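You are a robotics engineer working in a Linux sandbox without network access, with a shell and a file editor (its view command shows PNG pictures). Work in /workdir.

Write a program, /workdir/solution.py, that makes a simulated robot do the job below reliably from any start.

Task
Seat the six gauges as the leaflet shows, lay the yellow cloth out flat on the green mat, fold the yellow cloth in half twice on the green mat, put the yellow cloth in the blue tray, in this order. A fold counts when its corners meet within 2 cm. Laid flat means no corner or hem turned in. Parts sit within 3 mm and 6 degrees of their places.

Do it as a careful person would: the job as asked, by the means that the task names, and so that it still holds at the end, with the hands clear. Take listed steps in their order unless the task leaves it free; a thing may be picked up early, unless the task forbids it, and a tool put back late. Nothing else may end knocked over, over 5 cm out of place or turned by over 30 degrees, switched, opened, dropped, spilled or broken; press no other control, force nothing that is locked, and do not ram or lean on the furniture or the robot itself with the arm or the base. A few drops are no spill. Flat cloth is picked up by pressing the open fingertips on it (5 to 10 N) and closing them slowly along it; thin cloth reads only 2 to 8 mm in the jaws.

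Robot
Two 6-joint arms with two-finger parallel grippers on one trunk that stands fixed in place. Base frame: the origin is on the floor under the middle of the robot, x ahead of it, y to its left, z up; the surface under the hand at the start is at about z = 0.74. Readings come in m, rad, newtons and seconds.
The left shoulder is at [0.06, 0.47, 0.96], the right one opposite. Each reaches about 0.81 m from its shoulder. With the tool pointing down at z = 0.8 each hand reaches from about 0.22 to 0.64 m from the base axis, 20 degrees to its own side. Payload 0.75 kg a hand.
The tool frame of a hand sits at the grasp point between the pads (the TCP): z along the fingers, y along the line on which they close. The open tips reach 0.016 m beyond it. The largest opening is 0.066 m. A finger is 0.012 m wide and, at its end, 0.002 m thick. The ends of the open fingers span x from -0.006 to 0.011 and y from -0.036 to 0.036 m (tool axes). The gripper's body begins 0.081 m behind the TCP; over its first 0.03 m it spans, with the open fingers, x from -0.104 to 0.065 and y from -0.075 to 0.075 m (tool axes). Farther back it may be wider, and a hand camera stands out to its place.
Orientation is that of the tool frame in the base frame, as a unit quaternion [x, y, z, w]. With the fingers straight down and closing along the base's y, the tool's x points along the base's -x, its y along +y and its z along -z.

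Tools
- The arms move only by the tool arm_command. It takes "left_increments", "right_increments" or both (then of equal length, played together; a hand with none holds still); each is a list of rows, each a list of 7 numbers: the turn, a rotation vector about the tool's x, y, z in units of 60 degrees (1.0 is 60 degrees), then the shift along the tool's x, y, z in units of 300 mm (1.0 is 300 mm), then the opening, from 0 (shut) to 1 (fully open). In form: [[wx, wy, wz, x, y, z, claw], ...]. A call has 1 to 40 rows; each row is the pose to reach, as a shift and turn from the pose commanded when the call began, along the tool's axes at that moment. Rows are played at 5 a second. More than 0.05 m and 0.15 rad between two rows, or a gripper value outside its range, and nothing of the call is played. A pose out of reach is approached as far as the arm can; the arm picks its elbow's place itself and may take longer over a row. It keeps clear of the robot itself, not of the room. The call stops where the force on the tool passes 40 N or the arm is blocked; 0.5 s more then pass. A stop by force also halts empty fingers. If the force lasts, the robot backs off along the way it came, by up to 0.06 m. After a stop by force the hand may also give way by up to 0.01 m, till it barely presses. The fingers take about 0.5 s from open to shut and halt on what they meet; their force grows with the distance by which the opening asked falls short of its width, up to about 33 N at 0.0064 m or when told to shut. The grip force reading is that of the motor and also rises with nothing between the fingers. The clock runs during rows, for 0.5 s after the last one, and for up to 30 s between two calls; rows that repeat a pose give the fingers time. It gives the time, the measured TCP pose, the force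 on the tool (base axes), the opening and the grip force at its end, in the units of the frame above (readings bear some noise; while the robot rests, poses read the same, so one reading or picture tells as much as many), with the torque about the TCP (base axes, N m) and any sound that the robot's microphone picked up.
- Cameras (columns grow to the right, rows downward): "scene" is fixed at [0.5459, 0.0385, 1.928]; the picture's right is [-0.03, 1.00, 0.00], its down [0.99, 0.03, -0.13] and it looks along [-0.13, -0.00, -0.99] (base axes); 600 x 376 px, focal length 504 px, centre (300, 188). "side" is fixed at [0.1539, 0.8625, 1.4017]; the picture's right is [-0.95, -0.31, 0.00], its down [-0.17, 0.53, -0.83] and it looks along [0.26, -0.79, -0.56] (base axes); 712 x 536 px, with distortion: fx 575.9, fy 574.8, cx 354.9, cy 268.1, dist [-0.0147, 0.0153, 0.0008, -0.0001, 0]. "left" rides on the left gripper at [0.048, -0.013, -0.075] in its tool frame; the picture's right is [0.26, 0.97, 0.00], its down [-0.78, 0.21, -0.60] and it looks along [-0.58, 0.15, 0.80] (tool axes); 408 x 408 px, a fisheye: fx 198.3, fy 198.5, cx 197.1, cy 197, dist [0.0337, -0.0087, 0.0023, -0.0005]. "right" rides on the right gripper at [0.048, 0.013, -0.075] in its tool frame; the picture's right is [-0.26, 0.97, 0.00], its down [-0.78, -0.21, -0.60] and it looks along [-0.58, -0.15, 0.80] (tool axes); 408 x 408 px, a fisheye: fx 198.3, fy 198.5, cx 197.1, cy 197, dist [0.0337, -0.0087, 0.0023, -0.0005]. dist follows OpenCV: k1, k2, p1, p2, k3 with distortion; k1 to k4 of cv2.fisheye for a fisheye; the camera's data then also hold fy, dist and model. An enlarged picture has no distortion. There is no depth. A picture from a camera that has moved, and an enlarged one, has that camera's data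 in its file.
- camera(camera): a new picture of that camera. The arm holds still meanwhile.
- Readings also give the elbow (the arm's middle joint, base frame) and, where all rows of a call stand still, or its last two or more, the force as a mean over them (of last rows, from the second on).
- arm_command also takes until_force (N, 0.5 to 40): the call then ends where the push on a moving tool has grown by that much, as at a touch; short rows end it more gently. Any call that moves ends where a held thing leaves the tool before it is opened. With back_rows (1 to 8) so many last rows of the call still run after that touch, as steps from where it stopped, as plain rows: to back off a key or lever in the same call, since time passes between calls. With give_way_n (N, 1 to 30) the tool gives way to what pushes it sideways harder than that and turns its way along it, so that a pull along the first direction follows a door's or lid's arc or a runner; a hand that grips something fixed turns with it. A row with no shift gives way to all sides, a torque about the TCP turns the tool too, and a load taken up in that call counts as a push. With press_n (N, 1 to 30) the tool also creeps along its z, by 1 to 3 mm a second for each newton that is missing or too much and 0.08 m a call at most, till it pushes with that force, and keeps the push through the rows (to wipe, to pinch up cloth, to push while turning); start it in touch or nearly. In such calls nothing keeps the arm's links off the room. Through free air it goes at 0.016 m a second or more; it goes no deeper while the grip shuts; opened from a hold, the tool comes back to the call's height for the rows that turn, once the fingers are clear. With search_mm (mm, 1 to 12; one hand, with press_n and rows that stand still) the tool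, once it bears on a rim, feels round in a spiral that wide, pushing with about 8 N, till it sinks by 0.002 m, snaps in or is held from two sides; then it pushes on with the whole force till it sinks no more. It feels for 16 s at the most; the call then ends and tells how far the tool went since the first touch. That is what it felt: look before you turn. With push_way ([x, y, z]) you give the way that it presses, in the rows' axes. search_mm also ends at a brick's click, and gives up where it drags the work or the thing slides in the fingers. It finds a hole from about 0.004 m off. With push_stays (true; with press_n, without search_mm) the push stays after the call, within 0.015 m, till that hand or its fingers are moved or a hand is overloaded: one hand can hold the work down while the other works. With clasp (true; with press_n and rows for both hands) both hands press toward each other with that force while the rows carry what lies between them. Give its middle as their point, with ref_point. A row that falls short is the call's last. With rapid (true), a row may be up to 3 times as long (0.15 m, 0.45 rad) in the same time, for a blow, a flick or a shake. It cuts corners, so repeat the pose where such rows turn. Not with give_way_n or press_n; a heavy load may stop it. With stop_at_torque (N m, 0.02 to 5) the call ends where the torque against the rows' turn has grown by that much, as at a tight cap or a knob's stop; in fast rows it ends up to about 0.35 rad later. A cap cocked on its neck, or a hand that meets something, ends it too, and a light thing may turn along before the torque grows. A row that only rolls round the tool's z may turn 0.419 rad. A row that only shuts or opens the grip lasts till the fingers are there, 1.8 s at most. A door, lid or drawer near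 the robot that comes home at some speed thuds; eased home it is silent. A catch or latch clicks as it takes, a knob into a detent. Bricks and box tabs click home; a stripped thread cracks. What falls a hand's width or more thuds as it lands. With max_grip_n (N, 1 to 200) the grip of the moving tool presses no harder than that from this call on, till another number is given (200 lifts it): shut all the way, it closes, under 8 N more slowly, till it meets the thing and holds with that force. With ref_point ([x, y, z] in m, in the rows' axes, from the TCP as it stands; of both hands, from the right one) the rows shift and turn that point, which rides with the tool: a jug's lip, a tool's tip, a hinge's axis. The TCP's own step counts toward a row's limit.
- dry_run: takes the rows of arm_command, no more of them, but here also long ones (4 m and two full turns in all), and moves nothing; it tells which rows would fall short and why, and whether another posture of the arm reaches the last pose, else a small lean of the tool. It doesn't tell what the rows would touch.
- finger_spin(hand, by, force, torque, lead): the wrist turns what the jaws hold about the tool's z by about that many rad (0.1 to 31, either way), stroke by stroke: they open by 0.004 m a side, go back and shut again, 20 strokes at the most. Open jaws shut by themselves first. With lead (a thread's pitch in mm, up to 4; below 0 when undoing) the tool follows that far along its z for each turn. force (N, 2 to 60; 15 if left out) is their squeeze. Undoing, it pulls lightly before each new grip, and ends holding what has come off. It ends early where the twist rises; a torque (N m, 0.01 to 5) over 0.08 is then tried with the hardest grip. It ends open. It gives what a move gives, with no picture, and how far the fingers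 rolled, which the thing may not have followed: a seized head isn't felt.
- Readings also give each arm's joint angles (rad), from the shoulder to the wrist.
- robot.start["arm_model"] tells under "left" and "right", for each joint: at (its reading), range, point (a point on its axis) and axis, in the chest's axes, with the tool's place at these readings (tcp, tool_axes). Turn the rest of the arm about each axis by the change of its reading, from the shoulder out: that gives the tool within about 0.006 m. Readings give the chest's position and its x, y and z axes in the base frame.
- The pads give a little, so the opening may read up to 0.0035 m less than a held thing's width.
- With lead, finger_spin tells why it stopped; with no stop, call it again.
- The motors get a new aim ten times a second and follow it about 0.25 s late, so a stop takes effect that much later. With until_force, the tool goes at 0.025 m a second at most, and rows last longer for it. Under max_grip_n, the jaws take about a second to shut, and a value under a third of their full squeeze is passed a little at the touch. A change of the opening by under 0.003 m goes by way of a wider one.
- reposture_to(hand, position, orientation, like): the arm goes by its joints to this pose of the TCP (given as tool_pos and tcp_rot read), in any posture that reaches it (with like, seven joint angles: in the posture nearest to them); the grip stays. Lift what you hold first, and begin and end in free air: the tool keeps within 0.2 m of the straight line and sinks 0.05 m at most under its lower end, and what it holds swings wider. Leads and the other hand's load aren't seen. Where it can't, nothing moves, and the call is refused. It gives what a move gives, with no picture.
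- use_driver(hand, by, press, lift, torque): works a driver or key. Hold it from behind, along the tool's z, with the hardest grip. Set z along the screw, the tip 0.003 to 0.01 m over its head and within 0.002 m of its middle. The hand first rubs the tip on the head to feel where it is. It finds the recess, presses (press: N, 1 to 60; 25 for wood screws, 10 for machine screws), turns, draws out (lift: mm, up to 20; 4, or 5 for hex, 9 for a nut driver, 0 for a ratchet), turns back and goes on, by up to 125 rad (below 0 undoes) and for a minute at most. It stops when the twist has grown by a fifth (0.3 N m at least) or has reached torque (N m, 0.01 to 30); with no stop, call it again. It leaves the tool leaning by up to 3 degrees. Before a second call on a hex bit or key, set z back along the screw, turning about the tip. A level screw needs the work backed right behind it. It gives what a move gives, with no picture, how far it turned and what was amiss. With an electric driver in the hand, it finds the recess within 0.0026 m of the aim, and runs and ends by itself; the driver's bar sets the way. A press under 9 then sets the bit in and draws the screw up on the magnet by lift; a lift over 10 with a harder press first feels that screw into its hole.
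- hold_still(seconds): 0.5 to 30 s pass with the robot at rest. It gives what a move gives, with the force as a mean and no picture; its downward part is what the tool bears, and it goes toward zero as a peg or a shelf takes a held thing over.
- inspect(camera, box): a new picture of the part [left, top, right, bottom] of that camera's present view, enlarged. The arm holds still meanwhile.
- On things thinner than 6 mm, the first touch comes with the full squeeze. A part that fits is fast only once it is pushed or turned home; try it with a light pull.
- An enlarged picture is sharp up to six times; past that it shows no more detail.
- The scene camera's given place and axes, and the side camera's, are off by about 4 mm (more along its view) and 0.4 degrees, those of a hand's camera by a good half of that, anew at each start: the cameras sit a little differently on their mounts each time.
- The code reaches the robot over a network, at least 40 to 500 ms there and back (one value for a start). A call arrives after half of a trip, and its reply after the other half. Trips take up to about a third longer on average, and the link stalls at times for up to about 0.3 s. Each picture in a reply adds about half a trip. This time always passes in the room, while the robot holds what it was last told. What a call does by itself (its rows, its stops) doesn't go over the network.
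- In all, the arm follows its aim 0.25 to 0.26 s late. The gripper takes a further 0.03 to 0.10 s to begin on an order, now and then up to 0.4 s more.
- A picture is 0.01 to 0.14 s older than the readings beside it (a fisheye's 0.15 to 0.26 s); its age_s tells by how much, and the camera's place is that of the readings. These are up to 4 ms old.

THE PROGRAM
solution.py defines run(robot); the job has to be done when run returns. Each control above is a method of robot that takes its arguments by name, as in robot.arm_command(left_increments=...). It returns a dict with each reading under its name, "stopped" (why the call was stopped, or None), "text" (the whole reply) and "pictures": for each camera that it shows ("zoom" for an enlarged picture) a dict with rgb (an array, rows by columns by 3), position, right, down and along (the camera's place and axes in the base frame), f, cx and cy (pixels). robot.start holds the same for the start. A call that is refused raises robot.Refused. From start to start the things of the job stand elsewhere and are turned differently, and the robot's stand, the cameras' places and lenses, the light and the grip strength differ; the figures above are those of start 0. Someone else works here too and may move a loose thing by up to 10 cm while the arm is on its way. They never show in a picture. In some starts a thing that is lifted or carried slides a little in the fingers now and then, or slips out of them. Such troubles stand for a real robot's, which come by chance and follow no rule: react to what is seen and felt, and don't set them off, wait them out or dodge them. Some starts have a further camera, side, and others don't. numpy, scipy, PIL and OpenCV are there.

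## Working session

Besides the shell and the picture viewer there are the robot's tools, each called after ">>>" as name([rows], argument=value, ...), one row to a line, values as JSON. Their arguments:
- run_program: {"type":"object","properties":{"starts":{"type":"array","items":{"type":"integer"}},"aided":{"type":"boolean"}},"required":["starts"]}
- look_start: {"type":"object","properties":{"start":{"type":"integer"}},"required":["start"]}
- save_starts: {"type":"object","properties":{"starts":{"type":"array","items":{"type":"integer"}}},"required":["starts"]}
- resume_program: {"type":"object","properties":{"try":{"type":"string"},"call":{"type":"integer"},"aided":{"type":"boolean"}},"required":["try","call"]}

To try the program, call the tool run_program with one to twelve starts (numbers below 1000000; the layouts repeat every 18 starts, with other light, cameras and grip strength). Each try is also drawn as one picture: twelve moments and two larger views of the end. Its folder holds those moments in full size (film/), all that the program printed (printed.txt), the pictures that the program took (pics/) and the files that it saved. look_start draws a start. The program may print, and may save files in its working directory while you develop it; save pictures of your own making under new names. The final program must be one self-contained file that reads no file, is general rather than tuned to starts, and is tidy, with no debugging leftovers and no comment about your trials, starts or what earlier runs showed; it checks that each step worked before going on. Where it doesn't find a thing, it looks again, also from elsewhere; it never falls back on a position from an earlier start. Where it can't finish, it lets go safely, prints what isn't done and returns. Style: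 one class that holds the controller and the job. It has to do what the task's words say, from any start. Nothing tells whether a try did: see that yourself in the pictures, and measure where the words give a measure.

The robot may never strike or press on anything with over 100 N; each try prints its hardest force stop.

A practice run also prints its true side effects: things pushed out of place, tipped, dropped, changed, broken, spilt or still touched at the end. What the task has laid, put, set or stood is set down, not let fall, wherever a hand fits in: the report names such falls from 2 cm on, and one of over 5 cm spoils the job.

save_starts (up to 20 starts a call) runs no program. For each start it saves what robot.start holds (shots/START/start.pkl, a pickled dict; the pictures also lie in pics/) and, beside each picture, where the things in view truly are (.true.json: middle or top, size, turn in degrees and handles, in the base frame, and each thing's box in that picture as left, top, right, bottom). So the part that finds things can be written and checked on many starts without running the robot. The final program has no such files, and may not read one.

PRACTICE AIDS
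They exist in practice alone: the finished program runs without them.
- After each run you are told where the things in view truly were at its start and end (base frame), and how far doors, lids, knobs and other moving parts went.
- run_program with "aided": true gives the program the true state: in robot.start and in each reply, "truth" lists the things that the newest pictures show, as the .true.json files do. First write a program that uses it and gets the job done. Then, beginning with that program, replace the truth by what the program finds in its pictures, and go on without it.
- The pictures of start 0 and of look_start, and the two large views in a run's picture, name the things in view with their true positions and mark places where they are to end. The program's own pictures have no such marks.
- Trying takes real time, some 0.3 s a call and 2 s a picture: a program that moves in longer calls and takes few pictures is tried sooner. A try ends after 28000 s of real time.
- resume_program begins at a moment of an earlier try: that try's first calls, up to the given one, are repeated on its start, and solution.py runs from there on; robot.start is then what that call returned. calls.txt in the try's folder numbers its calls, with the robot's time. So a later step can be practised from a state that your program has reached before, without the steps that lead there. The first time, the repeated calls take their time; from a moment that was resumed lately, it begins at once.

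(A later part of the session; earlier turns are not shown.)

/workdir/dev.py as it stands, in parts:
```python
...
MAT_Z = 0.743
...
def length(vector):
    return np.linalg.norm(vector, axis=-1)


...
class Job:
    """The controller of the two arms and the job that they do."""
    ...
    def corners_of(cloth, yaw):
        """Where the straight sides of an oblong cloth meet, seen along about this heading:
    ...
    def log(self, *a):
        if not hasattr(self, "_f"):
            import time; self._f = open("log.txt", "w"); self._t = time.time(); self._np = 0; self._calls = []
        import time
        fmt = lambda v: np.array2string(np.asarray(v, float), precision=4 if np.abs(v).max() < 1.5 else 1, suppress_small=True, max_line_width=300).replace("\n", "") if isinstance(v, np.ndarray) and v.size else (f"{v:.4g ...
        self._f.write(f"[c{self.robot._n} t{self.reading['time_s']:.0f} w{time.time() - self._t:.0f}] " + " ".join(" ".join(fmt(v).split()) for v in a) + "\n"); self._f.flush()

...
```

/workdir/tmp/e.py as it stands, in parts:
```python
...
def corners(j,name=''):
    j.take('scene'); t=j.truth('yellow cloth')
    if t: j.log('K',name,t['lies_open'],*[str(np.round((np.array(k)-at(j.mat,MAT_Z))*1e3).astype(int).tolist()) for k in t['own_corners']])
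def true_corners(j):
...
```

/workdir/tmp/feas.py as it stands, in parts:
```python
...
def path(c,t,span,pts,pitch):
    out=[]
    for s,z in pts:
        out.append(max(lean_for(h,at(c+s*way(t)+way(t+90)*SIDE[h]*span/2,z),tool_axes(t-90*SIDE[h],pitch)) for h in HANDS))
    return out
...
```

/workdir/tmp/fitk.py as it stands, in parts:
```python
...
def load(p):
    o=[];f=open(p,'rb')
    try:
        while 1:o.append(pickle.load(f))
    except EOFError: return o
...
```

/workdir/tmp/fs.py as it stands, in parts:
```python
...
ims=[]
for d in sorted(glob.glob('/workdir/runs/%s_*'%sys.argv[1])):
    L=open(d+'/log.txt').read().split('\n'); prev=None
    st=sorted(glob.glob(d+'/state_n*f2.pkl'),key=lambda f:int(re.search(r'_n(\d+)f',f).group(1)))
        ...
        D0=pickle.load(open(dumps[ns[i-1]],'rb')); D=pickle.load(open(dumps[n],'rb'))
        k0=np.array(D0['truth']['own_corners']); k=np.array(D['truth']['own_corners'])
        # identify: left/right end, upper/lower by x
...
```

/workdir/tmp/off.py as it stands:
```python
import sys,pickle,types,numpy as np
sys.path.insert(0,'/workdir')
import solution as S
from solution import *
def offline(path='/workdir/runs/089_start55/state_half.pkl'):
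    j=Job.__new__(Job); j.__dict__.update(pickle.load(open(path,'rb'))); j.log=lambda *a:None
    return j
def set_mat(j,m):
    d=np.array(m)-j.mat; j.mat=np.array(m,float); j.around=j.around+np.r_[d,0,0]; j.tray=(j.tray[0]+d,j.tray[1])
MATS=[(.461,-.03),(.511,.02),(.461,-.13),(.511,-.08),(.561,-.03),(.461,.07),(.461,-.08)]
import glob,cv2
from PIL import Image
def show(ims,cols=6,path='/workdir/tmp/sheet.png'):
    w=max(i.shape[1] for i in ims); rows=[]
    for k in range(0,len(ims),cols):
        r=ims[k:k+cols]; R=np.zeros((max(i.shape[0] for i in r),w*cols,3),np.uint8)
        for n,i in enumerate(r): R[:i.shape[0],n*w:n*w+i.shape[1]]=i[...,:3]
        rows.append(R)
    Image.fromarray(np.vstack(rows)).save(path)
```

View /workdir/tmp/sheet.png

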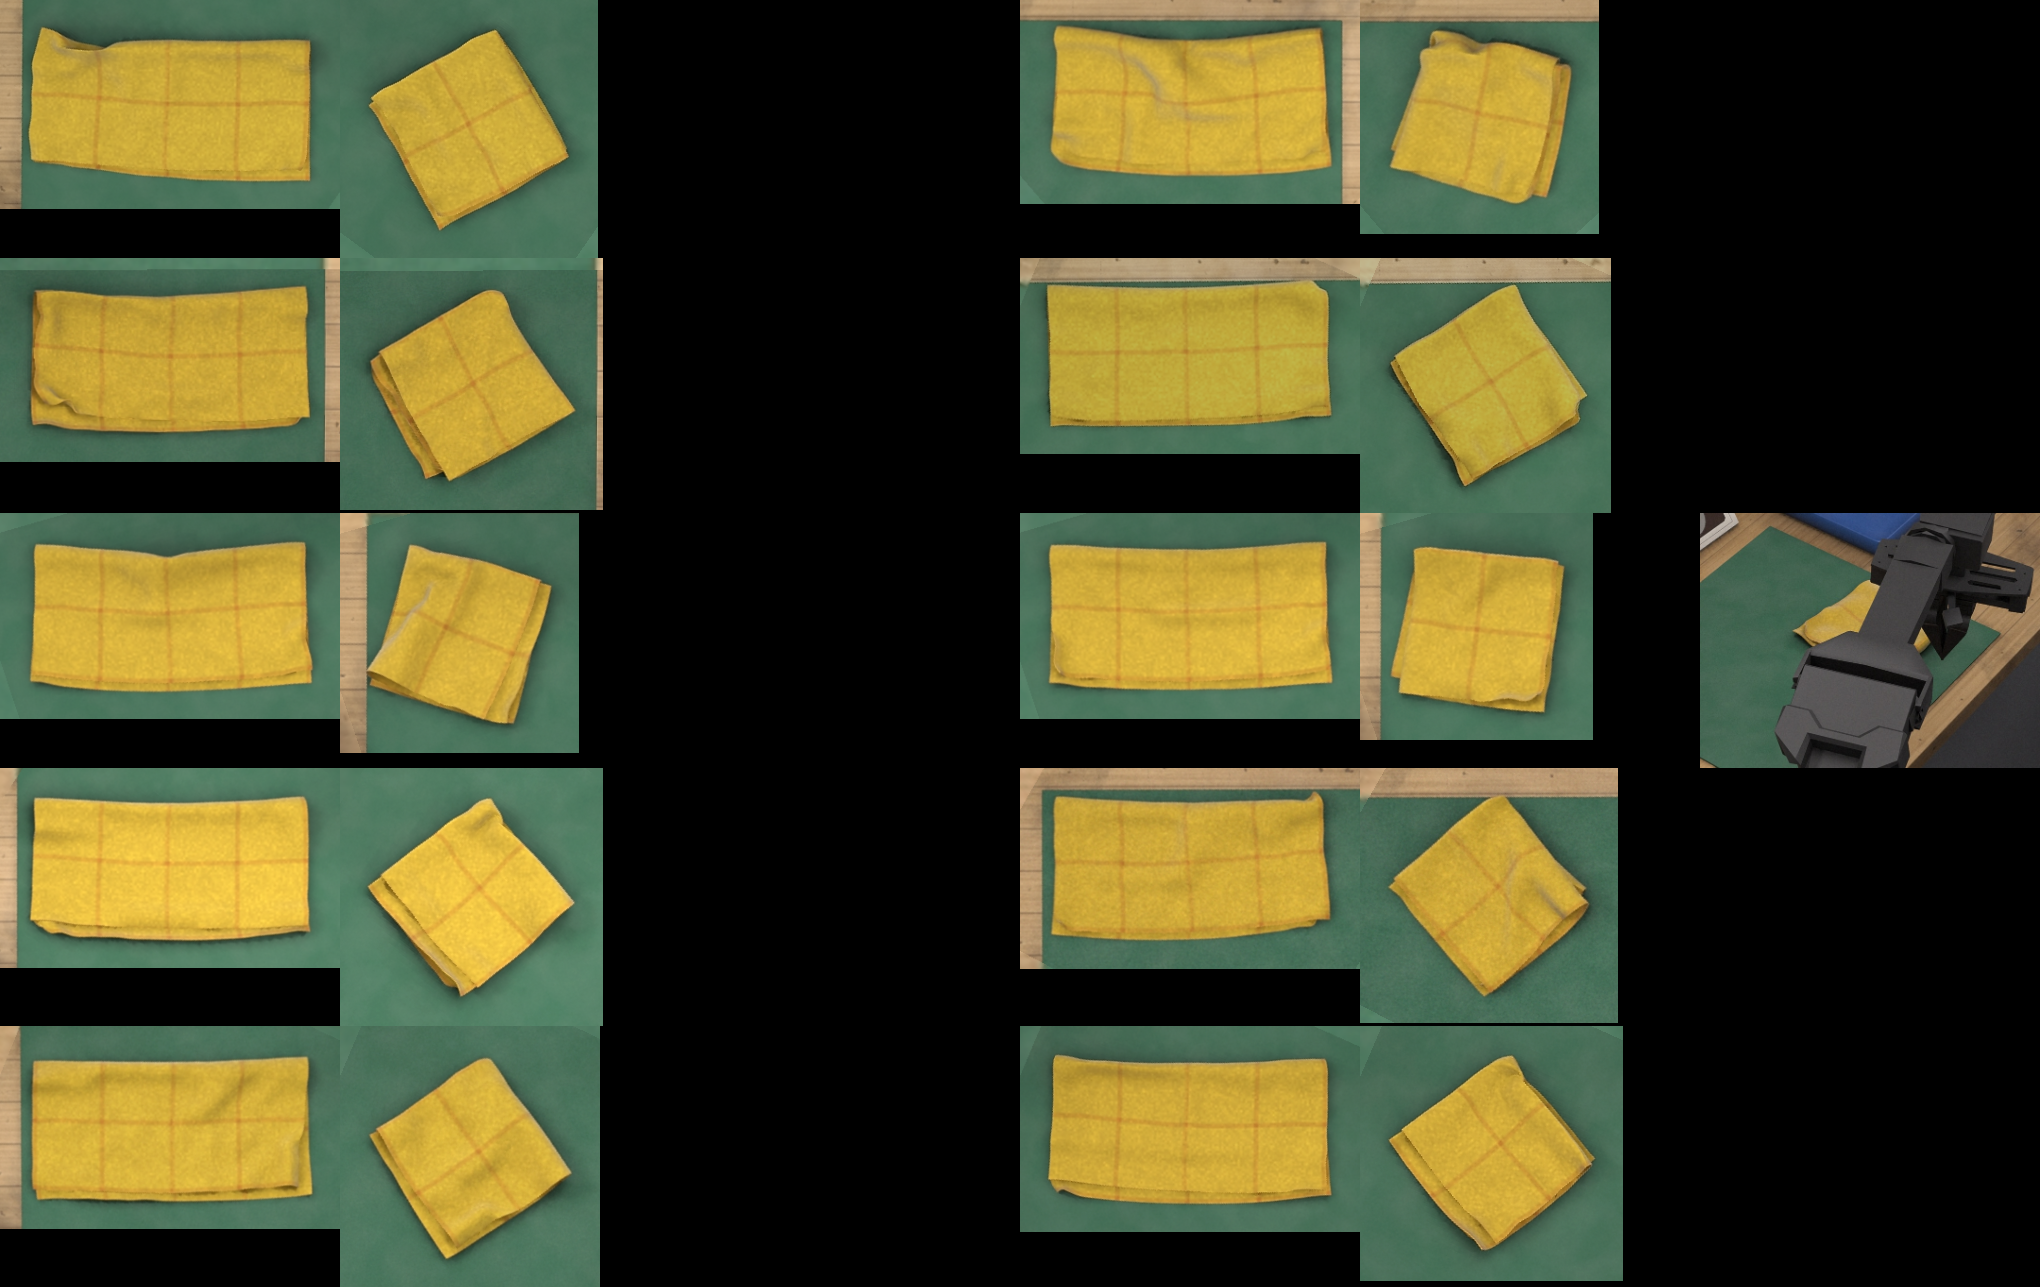

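```bash
cd /workdir && for i in 44 45 46 47 48 49 50 51 52 53 54 55 56; do echo "--- e$i"; head -c 1100 exp/e$i.py | grep -v "import json\|variant.json\|adopt" ; echo; done 2>/dev/null | cut -c1-210
```

```text
--- e44
def run(robot):
    j.fold_once(j.look_at_cloth()); j.park(*HANDS); corners(j,'half'); j.save_state('half'); j.pics=True
    fold_two(j)

--- e45
def run(robot):
    drape_out(j,j.look_at_cloth()); j.pics=True; c=look(j,'h'); corners(j,'half'); j.save_state('half')
    flip(j,c,'left')

--- e46
def run(robot):
    j.put_away(j.look_at_cloth())
    c=look(j,'t',0.12); corners(j,'tray'); j.log(*j.measure(c,0),j.tray[0]); j.save_state('tray')

--- e47
def run(robot):
    j.fold_again(j.look_at_cloth(),**V)
    c=j.look_at_cloth(); j.trace_cloth('q',c); corners(j,'quarter'); j.save_state('quarter')

--- e48
def run(robot):
        c=j.look_at_cloth(); k=j.corners_of(c,0)
        for h,v,q in zip(HANDS,pair,k):
            straddle_trial(j,h[0],h,q,-45*SIDE[h],**v)
    j.trace_cloth('end',j.look_at_cloth())

--- e49
def run(robot):
    j.fold_again(j.look_at_cloth())
    c=look(j,'q',0.11); corners(j,'quarter'); j.log(*j.measure(c,0)); j.save_state('quarter')
    k=j.corners_of(c,0); tip,apex=k[1],k[3]
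    j.pat('right',[tip+p*(apex-tip) for p in (0.82,0.5,0.1)])
    c=look(j,'qp',0.11); corners(j,'patted'); j.log(*j.measure(c,0)); j.save_state('patted')
    j.put_away(c)
    c=look(j,'t',0.12); corners(j,'tray'); j.log(*j.measure(c,0)); j.save_state('tray')
    k=j.corners_of(c,0); tip,apex=k[1],k[3]
    j.pat('right',[tip+p*(apex-tip) for p in (0.8,0.5,0.12)])
    c=look(j,'tp',0.12); corners(j,'traypat'); j.log(*j.measure(c,0))

--- e50
def run(robot):

--- e51
def run(robot):

--- e52
def run(robot):
    j.fold_once(j.look_at_cloth()); j.pics=True
    c=look(j,'h',0.17); corners(j,'half'); j.log(*j.measure(c,0)); j.save_state('half')
    fold_mid2(j)

--- e53
def run(robot):
    for f,op,press,rows in ((.5,40,6.5,6),(.3,40,9.5,6),(.7,50,6.5,6),(.4,50,9.5,6),(.6,40,9.5,12),(.2,40,6.5,12),(.78,50,9.5,12),(.5,30,9.5,8),(.3,40,9.5,6),(.7,40,6.5,6)):
        k=true_corners(j); order=[np.argmax(k@way(a)) for a in (135,225,315,45)]; k=k[order]+[-0.003,0.005]
        across=unit(k[0]+k[3]-k[1]-k[2]); poses={}
        for hand,near,far in zip(HANDS,k[:2],k[:1:-1]):
            inward=-SIDE[hand]*across
            poses[hand]=dict(j.plan_pinch(hand,near+f*(far-near)+0.016*inward,heading(across)-90,heading(inward))[1],claw=op/66)
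        press_down(j,poses,press)
        roll=[np.degrees(j.pose(h)[1][2,1]) for h in HANDS]; z=[(j.pose(h)[0]+j.pose(h)[1]@TIPS)[2]*1e3-743 for h in HANDS]
        p0=[j.pose(h)[0] for h in HANDS]
        j.jaws(poses,GATHERED,rows=rows); dp=[(j.pose(h)[0]-p)[0]*1e3 for h,p in zip(HANDS,p0)]; j.jaws(poses,0,LIGHT_GRIP)
        d=(true_corners(j)[order]+[-0.003,0.005]-k)[:,0]*1e3
        j.lift_off(*poses)
        j.log('T',f,op,press,rows,*[f"| {h[0]} {j.opening

--- e54
def run(robot):
    j.fold_once(j.look_at_cloth())
    c=look(j,'h',0.17); corners(j,'half'); j.log(*j.measure(c,0)[1:]); j.save_state('half')
    j.fold_again(c)
    c=look(j,'q',0.12); corners(j,'quarter'); j.log(*j.measure(c,0)[1:]); j.save_state('quarter')
    j.put_away(c)
    c=look(j,'t',0.12); corners(j,'tray'); j.log(*j.measure(c,0)[1:]); j.save_state('tray')

--- e55
def run(robot):
    if not v.get('half'):
        j.fold_once(j.look_at_cloth())
    for k in range(3):
        c=look(j,'h',0.17); corners(j,'half'); j.log(*j.measure(c,0)[1:]); j.save_state('half%d'%k)
        s,a=j.layer_offsets(c)
        if np.abs(s-HEM_STEP).max()<0.0045 and abs(a)<0.007 or k==2: break
        j.slide_layer(c,s,a)
    j.fold_again(c)
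    c=look(j,'q',0.12); corners(j,'quarter'); j.log(*j.measure(c,0)[1:]); j.save_state('quarter')

--- e56
def run(robot):
    cloth=j.look_at_cloth()
    corners_=j.corners_of(cloth,0)
    (hem, near), (crease, far) = j.middle_of_side(cloth, *corners_[:2]), j.middle_of_side(cloth, *corners_[2:])
    yaw = heading(far - near); bias=j.stripe_bias[1]*way(yaw+90)
    poses = {"left": j.plan_edge_pinch("left", hem - bias - v.get('depth',0.002) * near, yaw, 34),
             "right": j.plan_edge_pinch("right", crease - bias - 0.01 * far, yaw, 0)}
    N={"left":poses["left"]}
    j.hover_over(N); j.touch_down(N)
    j.jaws(N,v['close'],rows=4)
    j.move(rest=1,left={"claw":v['open']/MAX_OPENING,"rows":2})
    j.lift_off('left',by=0.03)
    N["left"]=poses["left"]=dict(poses["left"],to=poses["left"]["to"]-at(v['inward']*near,0),claw=v['open']/MAX_OPENING)
    routes = j.plan_drape(poses, np.array([max(j.mat[0] - 0.045, 0.465), np.clip(-0.055, j.mat[1] - 0.11, j.mat[1] + 0.11)]), 0, 26)
    j.move(left={"to":N["left"]["to"]+UP*0.025}); j.touch_down(N); j.gather(N,10)
   
```

```bash
cd /workdir && cat > tmp/fl.py <<'EOF'
import sys,glob,pickle,re; sys.path.insert(0,'/workdir/tmp')
from off import *
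ims=[]
for d in sorted(glob.glob('/workdir/runs/%s_*'%sys.argv[1])):
    L=open(d+'/log.txt').read()
    for m in re.finditer(r'\[c(\d+) [^\]]*\] FOLD1',L):
        n=int(m.group(1)); D=pickle.load(open(d+'/d_%04d_cloth.pkl'%n,'rb')); k=np.array(D['truth']['own_corners']); c=D['cloth']
        q=Job.corners_of(c,0); o=[length(k[:,:2]-p).argmin() for p in q]
        im=cv2.resize(c['image'],(330,330)).copy(); cv2.putText(im,d[-2:]+':%d'%n,(3,14),0,.5,(255,255,255)); ims.append(im)
        print(d[-2:],n,'area %.3f'%(c['area']/.09),D['truth']['lies_open'],'z nl nr fr fl',((k[o,2]-MAT_Z)*1e3).round().astype(int),'sides',(length(np.roll(k[o],-1,0)-k[o])*1e3).round().astype(int))
show(ims,6)
EOF
python3 tmp/fl.py 134
```

```text
72 324 area 0.951 0.97 z nl nr fr fl [2 6 1 1] sides [284 290 296 280]
72 593 area 0.971 0.98 z nl nr fr fl [1 1 1 1] sides [291 293 277 294]
73 428 area 0.959 0.97 z nl nr fr fl [ 6 15  2  1] sides [271 285 292 292]
74 700 area 0.931 0.93 z nl nr fr fl [1 1 5 3] sides [278 260 282 278]
75 278 area 0.972 0.99 z nl nr fr fl [1 6 5 1] sides [288 292 290 290]
77 241 area 0.960 0.97 z nl nr fr fl [7 2 6 2] sides [274 288 296 296]
77 434 area 0.956 0.97 z nl nr fr fl [ 5  2 17  1] sides [285 278 283 291]
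78 323 area 0.957 0.97 z nl nr fr fl [6 1 9 1] sides [287 273 286 295]
78 555 area 0.959 0.97 z nl nr fr fl [1 3 9 1] sides [275 279 295 284]
78 735 area 0.956 0.96 z nl nr fr fl [1 4 7 1] sides [280 279 296 281]
79 262 area 0.966 0.99 z nl nr fr fl [4 1 1 1] sides [282 289 298 296]
79 410 area 0.969 1.0 z nl nr fr fl [1 1 9 2] sides [286 285 285 297]
79 529 area 0.984 1.0 z nl nr fr fl [1 3 8 1] sides [281 281 297 298]
79 787 area 0.970 0.98 z nl nr fr fl [ 1  8  1 10] sides [283 290 296 288]
80 314 area 0.962 0.98 z nl nr fr fl [ 1  1 12  1] sides [275 264 288 284]
81 287 area 0.985 1.0 z nl nr fr fl [1 8 1 1] sides [290 292 294 296]
82 691 area 0.928 0.94 z nl nr fr fl [ 9  1 10  1] sides [276 265 290 285]
83 352 area 0.954 0.97 z nl nr fr fl [14  3  1  1] sides [278 278 296 282]
83 627 area 0.937 0.94 z nl nr fr fl [ 7 15  6  1] sides [276 283 295 276]
```

View /workdir/tmp/sheet.png

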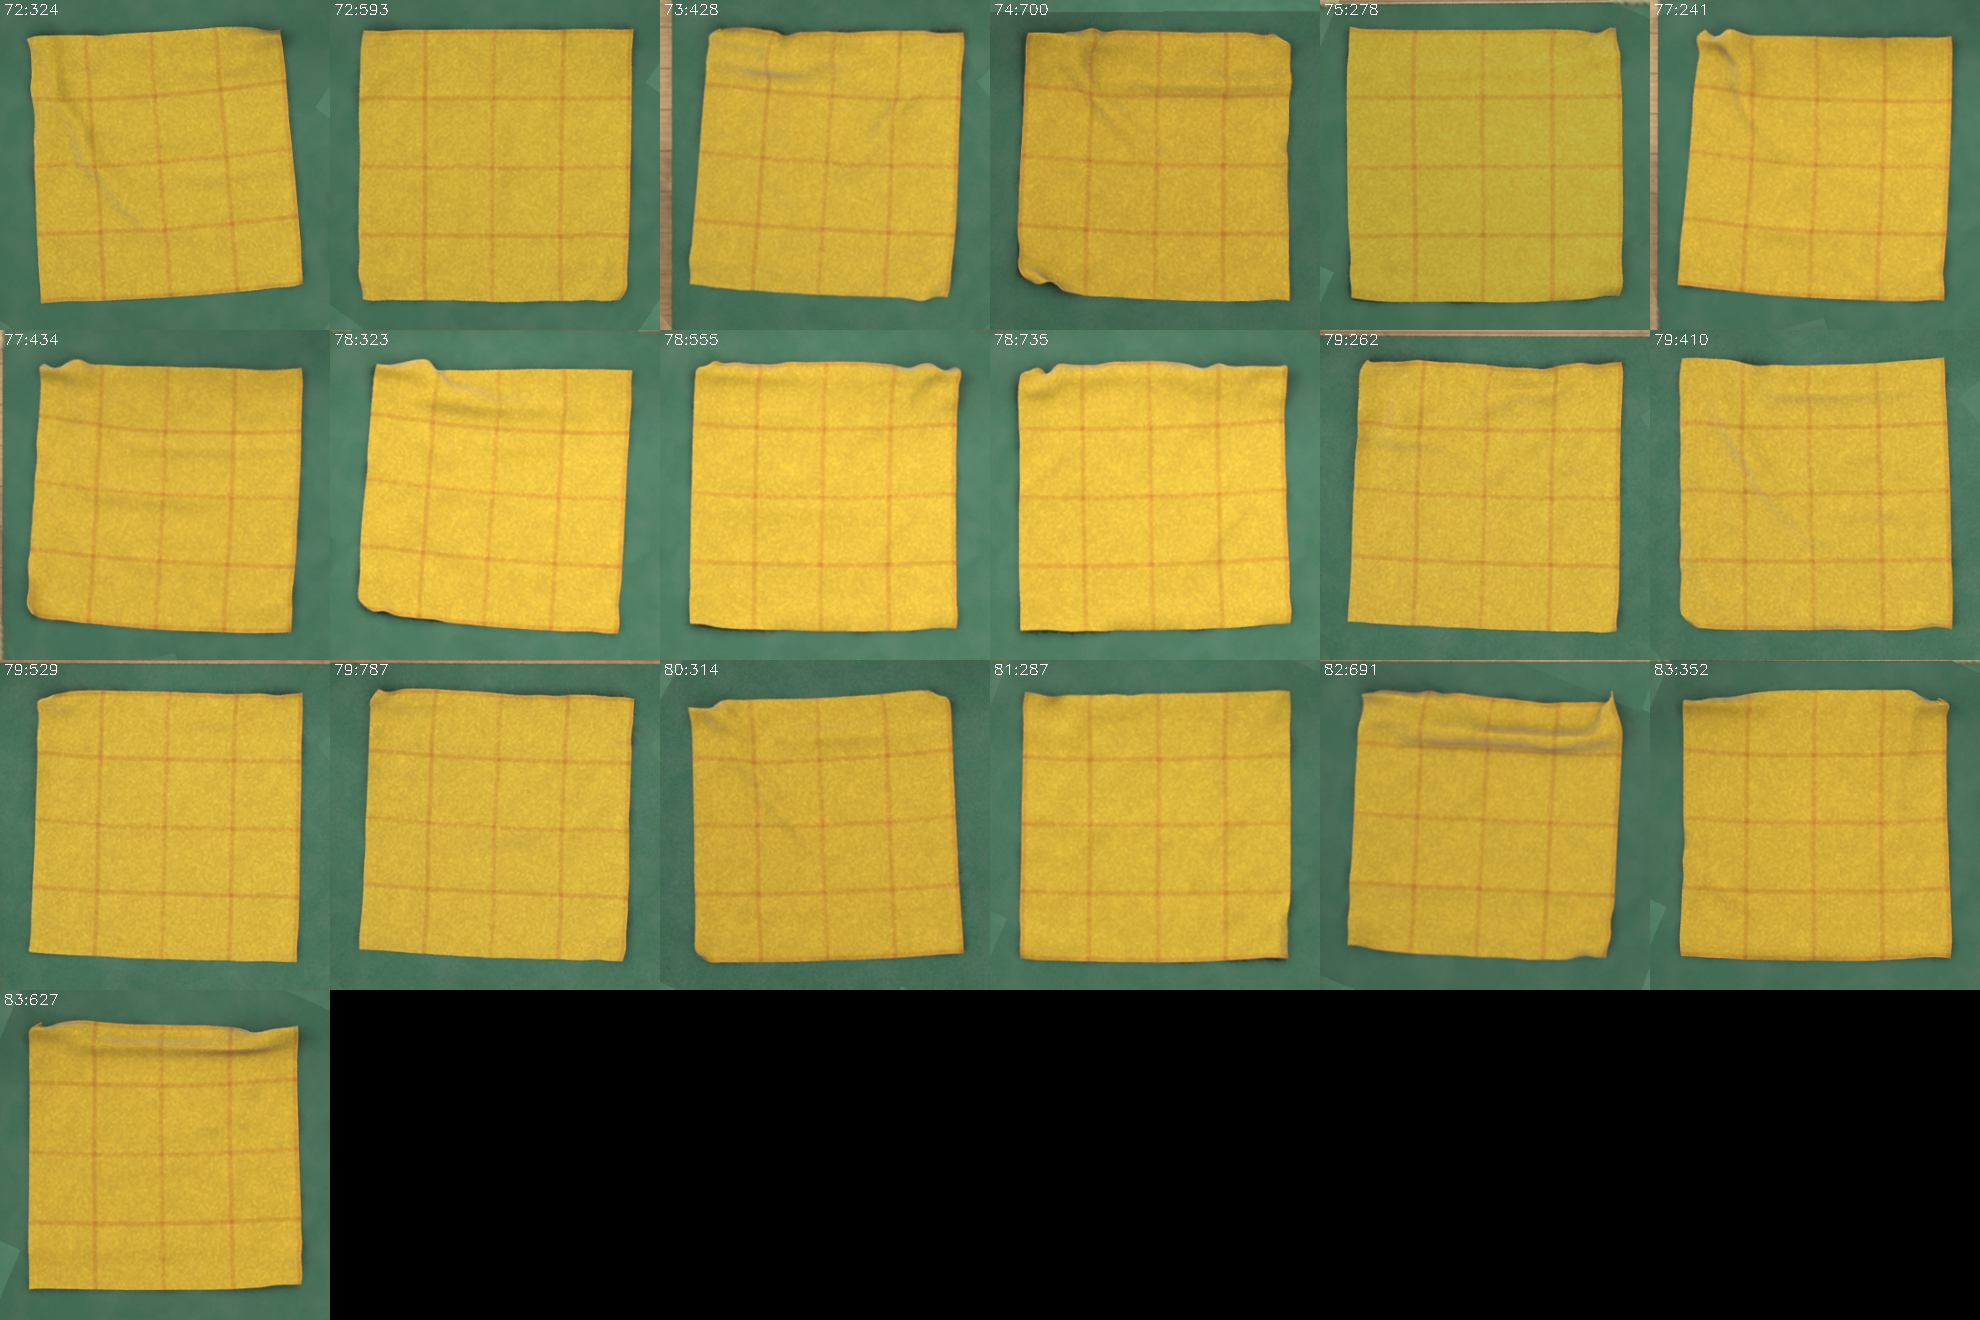

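```bash
cd /workdir && cat > tmp/fz.py <<'EOF'
import sys,glob,pickle,re; sys.path.insert(0,'/workdir/tmp')
from off import *
for s in sys.argv[2:]:
    d=glob.glob('/workdir/runs/%s_start%s'%(sys.argv[1],s))[0]; L=open(d+'/log.txt').read().split('\n'); print('==',s); act=''
    for l in L:
        m=re.match(r'\[c(\d+) [^\]]*\] (.*)',l)
        if not m: continue
        t=m.group(2)
        if t.startswith(('SPREAD','DRAW','FETCH','FOLD1','TAUT','WIDE','HOOKED')): act+=t.split()[0][:4]+' '
        if t.startswith('PINCH'): act+=t[6:]+' '
        if t.startswith('dump cloth'):
            D=pickle.load(open(d+'/d_%04d_cloth.pkl'%int(m.group(1)),'rb')); k=np.array(D['truth']['own_corners']); c=D['cloth']
            if c['area']>0.7*.09:
                r=k[:,:2]-k[:,:2].mean(0); nm=[('f' if p[0]>0 else 'n')+('l' if p[1]>0 else 'r') for p in r]
                print(m.group(1),act,'%.2f'%(c['area']/.09),*['%s%d'%(n,round((z-MAT_Z)*1e3)) for n,z in zip(nm,k[:,2])])
            act=''
EOF
python3 tmp/fz.py 134 78 80 74 82
```

```text
== 78
239 DRAW l1.9mm/6N r0.0mm/26N r2.8mm/3N  0.95 fl1 nl7 nr3 fr6
258 SPRE l2.8mm/6N r2.8mm/7N WIDE  0.82 nl1 fl11 fr7 nr1
276 DRAW l2.2mm/5N r2.6mm/4N  0.93 nl9 fl1 fr5 nr1
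296 SPRE l3.4mm/7N r2.6mm/7N WIDE  0.79 fl3 nl10 nr1 fr3
323 DRAW l1.9mm/5N r0.0mm/21N r2.8mm/4N  0.96 fl1 nl6 nr1 fr9
433 DRAW l1.9mm/4N r2.8mm/2N  0.93 fl11 nl10 nr1 fr15
451 SPRE l2.8mm/7N r2.6mm/6N WIDE  0.84 nl3 fl3 fr2 nr1
470 DRAW l3.0mm/2N r2.4mm/4N  0.94 nl7 fl1 fr8 nr3
490 SPRE l2.8mm/6N r2.8mm/6N WIDE  0.80 fl6 nl6 nr1 fr5
517 DRAW l1.9mm/3N r0.0mm/21N r2.8mm/5N  0.95 fl6 nl5 nr1 fr11
536 SPRE l2.8mm/7N r11.0mm/15N WIDE  0.83 nl4 fl2 fr3 nr1
555 DRAW l2.6mm/4N r2.4mm/3N  0.96 nl1 fl1 fr9 nr3
698 DRAW l1.9mm/4N r2.8mm/5N  0.96 fl12 nl5 nr2 fr12
716 SPRE l2.8mm/6N r2.6mm/7N WIDE  0.84 nl4 fl3 fr3 nr1
735 DRAW l2.8mm/4N r2.2mm/5N  0.96 nl1 fl1 fr7 nr4
== 80
198 SPRE l1.9mm/5N r2.8mm/5N TAUT  0.82 nl17 nr3 fr19 fl12
222 SPRE l2.8mm/6N r2.8mm/5N WIDE  0.82 fl8 fr5 nr3 nl1
239 DRAW l2.5mm/4N r1.9mm/3N  0.83 fl10 fr4 nr4 nl1
258 SPRE l2.8mm/6N r2.8mm/5N WIDE  0.83 nl8 nr1 fr6 fl3
276 DRAW l1.9mm/3N r2.5mm/2N  0.96 nl5 nr1 fr1 fl11
295 SPRE l2.8mm/6N r2.8mm/5N WIDE  0.83 fl8 fr3 nr3 nl1
314 DRAW l2.5mm/3N r1.9mm/3N  0.96 fl1 fr12 nr1 nl1
== 74
468 DRAW l2.1mm/4N r2.7mm/4N  0.94 fr1 fl9 nl6 nr24
486 SPRE l2.7mm/6N r2.7mm/7N WIDE  0.78 nr2 nl1 fl1 fr9
505 SPRE l2.7mm/5N r2.7mm/7N WIDE  0.82 fr3 fl3 nl1 nr13
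523 DRAW l2.1mm/4N r2.1mm/3N  0.96 fr1 fl14 nl6 nr17
541 SPRE l2.5mm/8N r2.7mm/7N WIDE  0.80 nr4 nl1 fl1 fr21
568 DRAW l2.5mm/4N r0.0mm/19N r2.9mm/5N  0.94 nr3 nl1 fl2 fr1
587 SPRE l2.7mm/7N r2.7mm/7N WIDE  0.79 fr9 fl2 nl3 nr17
604 SPRE l2.7mm/7N r2.7mm/7N WIDE  0.80 nr3 nl1 fl2 fr19
621 DRAW l2.9mm/5N r2.5mm/4N  0.93 nr1 nl2 fl2 fr1
638 SPRE l2.7mm/6N r2.7mm/7N WIDE  0.76 fr7 fl3 nl2 nr1
657 DRAW l2.1mm/3N r3.0mm/5N  0.90 fr10 fl10 nl1 nr1
675 SPRE l2.7mm/6N r2.7mm/7N WIDE  0.76 nr3 nl1 fl5 fr6
700 DRAW l1.9mm/7N r0.0mm/0N r2.7mm/3N  0.93 nr1 nl1 fl3 fr5
== 82
289 SPRE l2.7mm/6N r9.8mm/7N WIDE  0.74 nl1 fl19 fr1 nr1
307 DRAW l2.9mm/5N r2.6mm/4N  0.85 nl3 fl1 fr1 nr1
326 SPRE l12.3mm/6N r2.7mm/6N WIDE  0.81 fl13 nl16 nr1 fr9
353 DRAW l1.9mm/3N r0.0mm/18N r2.9mm/2N  0.90 fl3 nl8 nr1 fr9
370 SPRE l2.7mm/8N r2.7mm/8N WIDE  0.80 nl5 fl8 fr3 nr1
389 DRAW l2.9mm/4N r2.7mm/4N  0.89 nl4 fl3 fr11 nr1
407 SPRE l2.7mm/7N r2.6mm/7N WIDE  0.81 fl9 nl7 nr1 fr6
426 DRAW l2.1mm/3N r2.7mm/4N  0.90 fl5 nl5 nr1 fr15
444 SPRE l2.7mm/7N r2.6mm/7N WIDE  0.80 nl6 fl7 fr3 nr1
462 DRAW l2.4mm/2N r2.9mm/5N  0.96 nl11 fl1 fr12 nr2
480 SPRE l2.7mm/7N r2.6mm/6N WIDE  0.83 fl13 nl6 nr1 fr3
499 DRAW l1.9mm/4N r2.7mm/4N  0.92 fl3 nl1 nr1 fr15
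516 SPRE l3.4mm/10N r2.7mm/6N WIDE  0.79 nl9 fl4 fr3 nr1
534 DRAW l2.4mm/2N r2.9mm/4N  0.90 nl9 fl4 fr11 nr1
551 SPRE l2.6mm/8N r2.6mm/6N WIDE  0.82 fl13 nl8 nr1 fr3
578 DRAW l1.9mm/4N r0.0mm/19N r2.7mm/5N  0.85 fl1 nl1 nr1 fr15
595 SPRE l2.7mm/7N r2.9mm/5N WIDE  0.79 nl8 fl3 fr4 nr1
613 DRAW l2.6mm/2N r2.9mm/5N  0.92 nl5 fl1 fr11 nr1
630 SPRE l12.3mm/6N r2.6mm/5N WIDE  0.83 fl13 nl5 nr1 fr3
655 DRAW l1.9mm/4N r0.0mm/23N r2.9mm/5N  0.84 fl1 nl1 nr1 fr15
672 SPRE l2.2mm/6N r2.9mm/7N WIDE  0.80 nl8 fl3 fr2 nr1
691 DRAW l2.4mm/4N r2.9mm/5N  0.93 nl9 fl1 fr10 nr1
```

```bash
cd /workdir && grep -B7 "TROUBLE a pose is out" runs/134_start79/log.txt | grep -v "stripe\|locate" | head -16 | cut -c1-330; echo; grep -B3 "TROUBLE a pose is out" runs/134_start{72,78,83,82}/log.txt | grep "reach" | grep " mv " | cut -c14-300 | head -12; echo; grep -B12 "near the other" runs/134_start82/log.txt | grep -v stripe | head -12 | cut -c1-250
```

```text
[c295 t510 w783] OFFSETS [8. 6. 4. 4.] [8.3 2.7] -2.6
[c295 t510 w783] GAP 0.02727 44 20
[c296 t514 w784] mv 16 l:[0.342,-0.085,0.9] e[-0.8,-0.2,104.7] F[-6,26,-1] w49.8 g0.1 r:[0.458,-0.091,0.908] e[-13.6,-6.1,112.5] F[-15,-19,-2] w49.8 g0.1 right hand out of reach, approached as far as the arm can: row 12 (row 12: the arm would meet the other arm; short by 0.015 m and 0.052 rad)
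[c296 t514 w784] TROUBLE a pose is out of reach
--
[c302 t522 w789] OFFSETS [8. 6. 4. 4.] [8.3 2.7] -2.6
[c302 t522 w789] GAP 0.02726 44 20
[c303 t526 w791] mv 16 l:[0.333,-0.072,0.923] e[-9.8,13.0,128.0] F[-6,26,-2] w49.8 g0.1 r:[0.463,-0.086,0.918] e[-8.5,-1.2,122.7] F[-16,-18,-4] w49.6 g0.1 left hand out of reach, approached as far as the arm can: row 12 (row 12: the arm would meet the other arm; short by 0.017 m and 0.07 rad) right hand out of reach, approached 
[c303 t526 w791] TROUBLE a pose is out of reach
--
[c310 t535 w797] OFFSETS [8. 6. 4. 4.] [8.3 2.7] -2.6
[c310 t535 w797] GAP 0.02726 44 20
[c311 t539 w798] mv 16 l:[0.339,-0.085,0.89] e[-3.1,-0.2,94.9] F[-6,26,0] w50.0 g0.0 r:[0.459,-0.088,0.896] e[-12.7,-3.5,100.7] F[-15,-17,-2] w49.6 g0.1 right hand out of reach, approached as far as the arm can: row 12 (row 12: the arm would meet the other arm; short by 0.013 m and 0.052 rad)
[c311 t539 w798] TROUBLE a pose is out of reach
--
[c318 t549 w804] OFFSETS [8. 6. 4. 4.] [8.3 2.7] -2.6

t72/log.txt-[c359 t620 w978] mv 16 l:[0.338,-0.077,0.899] e[-1.3,3.0,103.9] F[-5,22,0] w49.7 g0.0 r:[0.457,-0.086,0.903] e[-12.1,-5.5,107.4] F[-15,-19,-2] w49.7 g0.0 right hand out of reach, approached as far as the arm can: row 12 (row 12: the arm would meet the other arm; short by 0.0
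t72/log.txt-[c367 t634 w984] mv 16 l:[0.33,-0.067,0.901] e[-9.3,12.5,106.4] F[-4,22,0] w50.4 g0.0 r:[0.471,-0.082,0.892] e[1.7,-1.8,96.5] F[-17,-20,-2] w49.7 g0.1 left hand out of reach, approached as far as the arm can: row 12 (row 12: the arm would meet the other arm; short by 0.019 m
t72/log.txt-[c392 t668 w1030] mv 21 l:[0.347,-0.077,0.851] e[-133.7,-124.2,-56.0] F[6,-25,-5] w2.2 g10.4 r:[0.475,-0.075,0.858] e[-74.9,-18.8,-49.5] F[-1,-1,-9] w1.8 g11.2 left hand out of reach, approached as far as the arm can: row 4 (row 4: the arm would meet the other arm; short by 
t72/log.txt-[c497 t879 w1358] mv 27 l:[0.347,0.089,0.81] e[35.7,-3.3,46.3] F[2,0,3] w2.2 g4.4 r:[0.353,-0.17,0.813] e[39.1,1.0,48.4] F[3,0,4] w2.9 g2.8 right hand out of reach, approached as far as the arm can: row 22 (row 22: joint 6 at its end (1 is at the shoulder); short by 0.005 m 
t78/log.txt-[c374 t646 w919] mv 21 l:[0.347,-0.064,0.814] e[-133.3,-112.3,-92.6] F[7,-26,-9] w2.2 g10.4 r:[0.471,-0.07,0.821] e[-79.7,-12.8,-86.0] F[-2,-3,-9] w2.4 g11.8 left hand out of reach, approached as far as the arm can: row 2 (row 2: the arm would meet the other arm; short by 0.
t78/log.txt-[c601 t1087 w1441] mv 16 l:[0.33,-0.062,0.908] e[-5.2,6.8,112.9] F[-4,26,-1] w49.7 g0.0 r:[0.465,-0.068,0.902] e[-1.6,-0.6,106.6] F[-16,-19,-3] w49.6 g0.1 left hand out of reach, approached as far as the arm can: row 12 (row 12: the arm would meet the other arm; short by 0.0
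t78/log.txt-[c609 t1102 w1448] mv 16 l:[0.335,-0.069,0.891] e[-0.4,-0.8,96.4] F[-5,28,0] w50.0 g0.1 r:[0.457,-0.073,0.897] e[-9.3,-6.2,101.6] F[-16,-19,-4] w49.8 g0.1 right hand out of reach, approached as far as the arm can: row 12 (row 12: the arm would meet the other arm; short by 0.
t78/log.txt-[c617 t1116 w1454] mv 16 l:[0.328,-0.061,0.896] e[-7.2,7.7,100.5] F[-4,26,-1] w50.0 g0.0 r:[0.465,-0.069,0.888] e[-1.4,-2.0,92.0] F[-16,-18,-1] w50.2 g0.0 left hand out of reach, approached as far as the arm can: row 12 (row 12: the arm would meet the other arm; short by 0.0
t78/log.txt-[c625 t1131 w1461] mv 16 l:[0.331,-0.063,0.893] e[-4.1,5.6,98.3] F[-6,26,0] w50.3 g0.1 r:[0.467,-0.068,0.893] e[0.8,-0.8,97.1] F[-15,-19,-2] w49.9 g0.1 left hand out of reach, approached as far as the arm can: row 12 (row 12: the arm would meet the other arm; short by 0.008 
t83/log.txt-[c387 t563 w884] mv 16 l:[0.329,-0.068,0.91] e[-10.5,13.5,114.7] F[-5,25,-1] w49.8 g0.0 r:[0.467,-0.079,0.901] e[-3.1,0.5,104.8] F[-15,-18,-2] w50.0 g0.0 left hand out of reach, approached as far as the arm can: row 12 (row 12: the arm would meet the other arm; short by 0.01
t83/log.txt-[c415 t599 w940] mv 21 l:[0.344,-0.076,0.796] e[-136.5,-123.9,-111.1] F[6,-29,-10] w4.2 g10.9 r:[0.474,-0.079,0.791] e[-75.6,-22.5,-116.5] F[-2,-3,-9] w2.3 g11.6 left hand out of reach, approached as far as the arm can: row 1 (row 1: the arm would meet the other arm; short b
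t82/log.txt-[c73 t110 w153] mv 13 l:[0.585,0.272,0.892] e[114.9,10.9,27.6] F[11,-7,-9] w41.1 g0.1 left hand out of reach, approached as far as the arm can: row 5 (row 5: the arm can't take that pose from this posture; short by 0.008 m and 0.052 rad)

[c725 t1358 w1906] TRUE 0.5 0.76 gaps [ 18. 297. 293. 292. 288. 11.] z [ 1. 6. 17. 15.]
[c725 t1358 w1906] STATE n725f1
[c725 t1358 w1906] STRIP? 0.4946 [297.6 149.9 305.5 143.3] [ 0.5 0.3 12.6 4.3]
[c725 t1358 w1906] OFFSETS [6. 6. 6. 6.] [6. 6.] -2.6
[c725 t1358 w1906] GAP 0.02659 44 20
[c726 t1361 w1908] mv 17 l:[0.369,-0.031,0.915] e[-33.8,40.2,120.1] F[7,-21,-2] w49.6 g0.0 r:[0.476,-0.099,0.913] e[-54.2,-22.1,117.4] F[17,18,-1] w49.8 g0.1 left hand out of reach, approached as far as the arm can: row 13 (row 13: the arm would meet
[c726 t1361 w1908] TROUBLE stopped in row 14 (left hand): the arm was blocked (arm near the other arm); the commanded pose is now the measured one
--
[c733 t1370 w1913] TRUE 0.5 0.76 gaps [ 18. 297. 293. 292. 288. 11.] z [ 1. 6. 17. 15.]
[c733 t1370 w1913] STATE n733f1
[c733 t1370 w1913] STRIP? 0.4947 [297.7 150.1 305.3 143.3] [ 0.8 0.4 12.7 4.1]
[c733 t1370 w1913] OFFSETS [6. 6. 6. 6.] [6. 6.] -2.6
```

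```bash
cd /workdir && for d in runs/12[4-9]* runs/13[0-2]*; do echo "== $d"; grep -h " K \|JOG\|PINCH\|STRADDLE\|hem depth\|OFFSETS" $d/log.txt | cut -d' ' -f4- | cut -c1-110; done | head -90
```

```text
== runs/124_start55
K half 0.51 [-45, -109, 17] [-48, -107, 14] [-30, 183, 2] [-39, 182, 3]
OFFSETS [6. 7. 8. 4.] [7.3 5.3] 9.021e-14
K half 0.51 [-48, -108, 16] [-50, -106, 13] [-30, 183, 2] [-43, 182, 3]
OFFSETS [11. 12. 13. 9.] [12.3 10.3] 2.6
hem depth 6
PINCH l2.3mm/12N
PINCH r4.0mm/11N
K pinched 0.43 [-42, -87, 16] [-42, -85, 14] [-13, 152, 2] [-33, 158, 2]
K hanging 0.1 [84, 56, 36] [77, 54, 35] [67, 72, 24] [11, 70, 21]
K quarter 0.26 [-17, 77, 20] [-22, 77, 17] [-15, 86, 2] [-19, 75, 1]
== runs/125_start55
K patted 0.26 [-14, 78, 12] [-17, 83, 15] [-15, 86, 2] [-19, 75, 1]
PINCH r4.3mm/8N
K hanging 0.11 [52, -277, 40] [50, -277, 29] [61, -252, 17] [72, -232, 24]
K tray 0.24 [76, -303, 11] [67, -312, 4] [84, -295, 2] [108, -240, 3]
== runs/126_start55
K half 0.51 [-45, -109, 17] [-48, -107, 14] [-30, 183, 2] [-39, 182, 3]
OFFSETS [6. 7. 8. 4.] [7.3 5.3] 9.021e-14
K half 0.51 [-47, -108, 16] [-50, -106, 13] [-30, 183, 2] [-44, 183, 3]
OFFSETS [11. 11. 12. 8.] [12.1 8.9] 9.021e-14
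hem depth 6
PINCH l2.3mm/12N
PINCH r2.6mm/12N
K pinched 0.43 [-40, -90, 16] [-40, -88, 14] [-12, 155, 2] [-29, 156, 3]
K hanging 0.1 [53, -36, 5] [48, -39, 10] [11, -9, 1] [7, -31, 1]
K quarter 0.26 [-22, -1, 21] [-31, -7, 16] [-19, 13, 1] [-23, -7, 1]
K patted 0.26 [-22, 0, 19] [-32, -9, 14] [-19, 13, 2] [-23, -7, 1]
STRADDLE 0 21 24
PINCH r3.0mm/6N
K hanging 0.11 [193, -272, 235] [194, -271, 217] [201, -263, 219] [196, -268, 207]
K tray 0.21 [30, -447, 50] [42, -426, 41] [41, -421, 50] [52, -401, 19]
== runs/127_start55
K patted 0.26 [-22, 0, 19] [-32, -9, 14] [-19, 13, 2] [-23, -7, 1]
STRADDLE 0 0 28
PINCH r5.9mm/5N
K dragged 0.17 [58, -176, 18] [48, -178, 30] [57, -168, 1] [34, -197, 7]
K dragged 0.17 [162, -288, 11] [153, -292, 20] [159, -273, 2] [143, -296, 2]
K tray 0.24 [192, -285, 11] [183, -299, 11] [186, -269, 2] [155, -298, 2]
== runs/128_start55
K q 0.26 [-17, 77, 20] [-22, 77, 17] [-15, 86, 2] [-19, 75, 1]
PINCH r3.3mm/11N
K hanging 0.08 [195, -198, 74] [186, -193, 57] [202, -156, 32] [180, -127, 31]
K down 0.24 [192, -334, 2] [167, -312, 2] [180, -276, 2] [171, -273, 4]
K tray 0.27 [192, -329, 2] [167, -308, 2] [179, -272, 2] [169, -269, 4]
== runs/129_start55
K q 0.26 [-17, 77, 20] [-22, 77, 17] [-15, 86, 2] [-19, 75, 1]
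K curled 0.24 [-22, 81, 20] [-21, 77, 18] [-15, 86, 2] [-19, 75, 1]
PINCH 9.2
K hanging 0.2 [162, -201, 18] [48, -31, 1] [49, -26, 1] [160, -111, 1]
K down 0.33 [200, -278, 2] [78, -166, 1] [83, -160, 1] [185, -255, 24]
K tray 0.34 [203, -279, 2] [79, -167, 1] [84, -162, 1] [185, -254, 21]
== runs/130_start55
K patted 0.26 [-22, 0, 19] [-32, -9, 14] [-19, 13, 2] [-23, -7, 1]
STRADDLE 0 21 23
PINCH r3.6mm/6N
K clamped 0.23 [-15, -6, 65] [-32, -16, 44] [-11, 2, 46] [-19, -6, 35]
K dragged 0.24 [34, -248, 97] [18, -231, 81] [39, -249, 71] [-41, -7, 1]
K down 0.25 [173, -397, 31] [162, -378, 14] [184, -395, 8] [59, -154, 2]
K tray 0.26 [170, -407, 26] [153, -392, 16] [177, -400, 11] [63, -159, 1]
K traypat 0.26 [173, -409, 7] [154, -392, 15] [184, -390, 5] [64, -160, 1]
K traypat 0.26 [175, -408, 6] [155, -391, 15] [186, -389, 7] [63, -160, 1]
== runs/131_start55
K q 0.26 [-17, 77, 20] [-22, 77, 17] [-15, 86, 2] [-19, 75, 1]
STRADDLE 0 0 22
PINCH r4.6mm/5N
K clamped 0.21 [-18, 70, 19] [-21, 69, 16] [-17, 77, 3] [-20, 73, 1]
K hanging 0.12 [15, -265, 117] [15, -259, 111] [9, -239, 89] [17, -196, 86]
K down 0.2 [140, -417, 2] [119, -362, 2] [86, -339, 2] [118, -287, 6]
K tray 0.21 [131, -423, 2] [111, -368, 2] [81, -342, 2] [118, -294, 6]
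== runs/132_start55
K q 0.26 [-22, 0, 19] [-32, -9, 14] [-19, 13, 2] [-23, -7, 1]
STRADDLE 0 0 23
PINCH r4.0mm/6N
K clamped 0.22 [-21, -5, 13] [-31, -16, 13] [-16, -3, 1] [-24, -18, 1]
K dragged 0.23 [12, -80, 14] [2, -92, 13] [16, -76, 1] [9, -91, 1]
K rim 0.22 [132, -218, 39] [126, -234, 38] [138, -216, 23] [132, -230, 27]
K down 0.24 [194, -279, 18] [190, -296, 13] [202, -276, 2] [195, -291, 2]
K tray 0.26 [191, -275, 18] [188, -292, 13] [199, -269, 3] [194, -284, 2]
```

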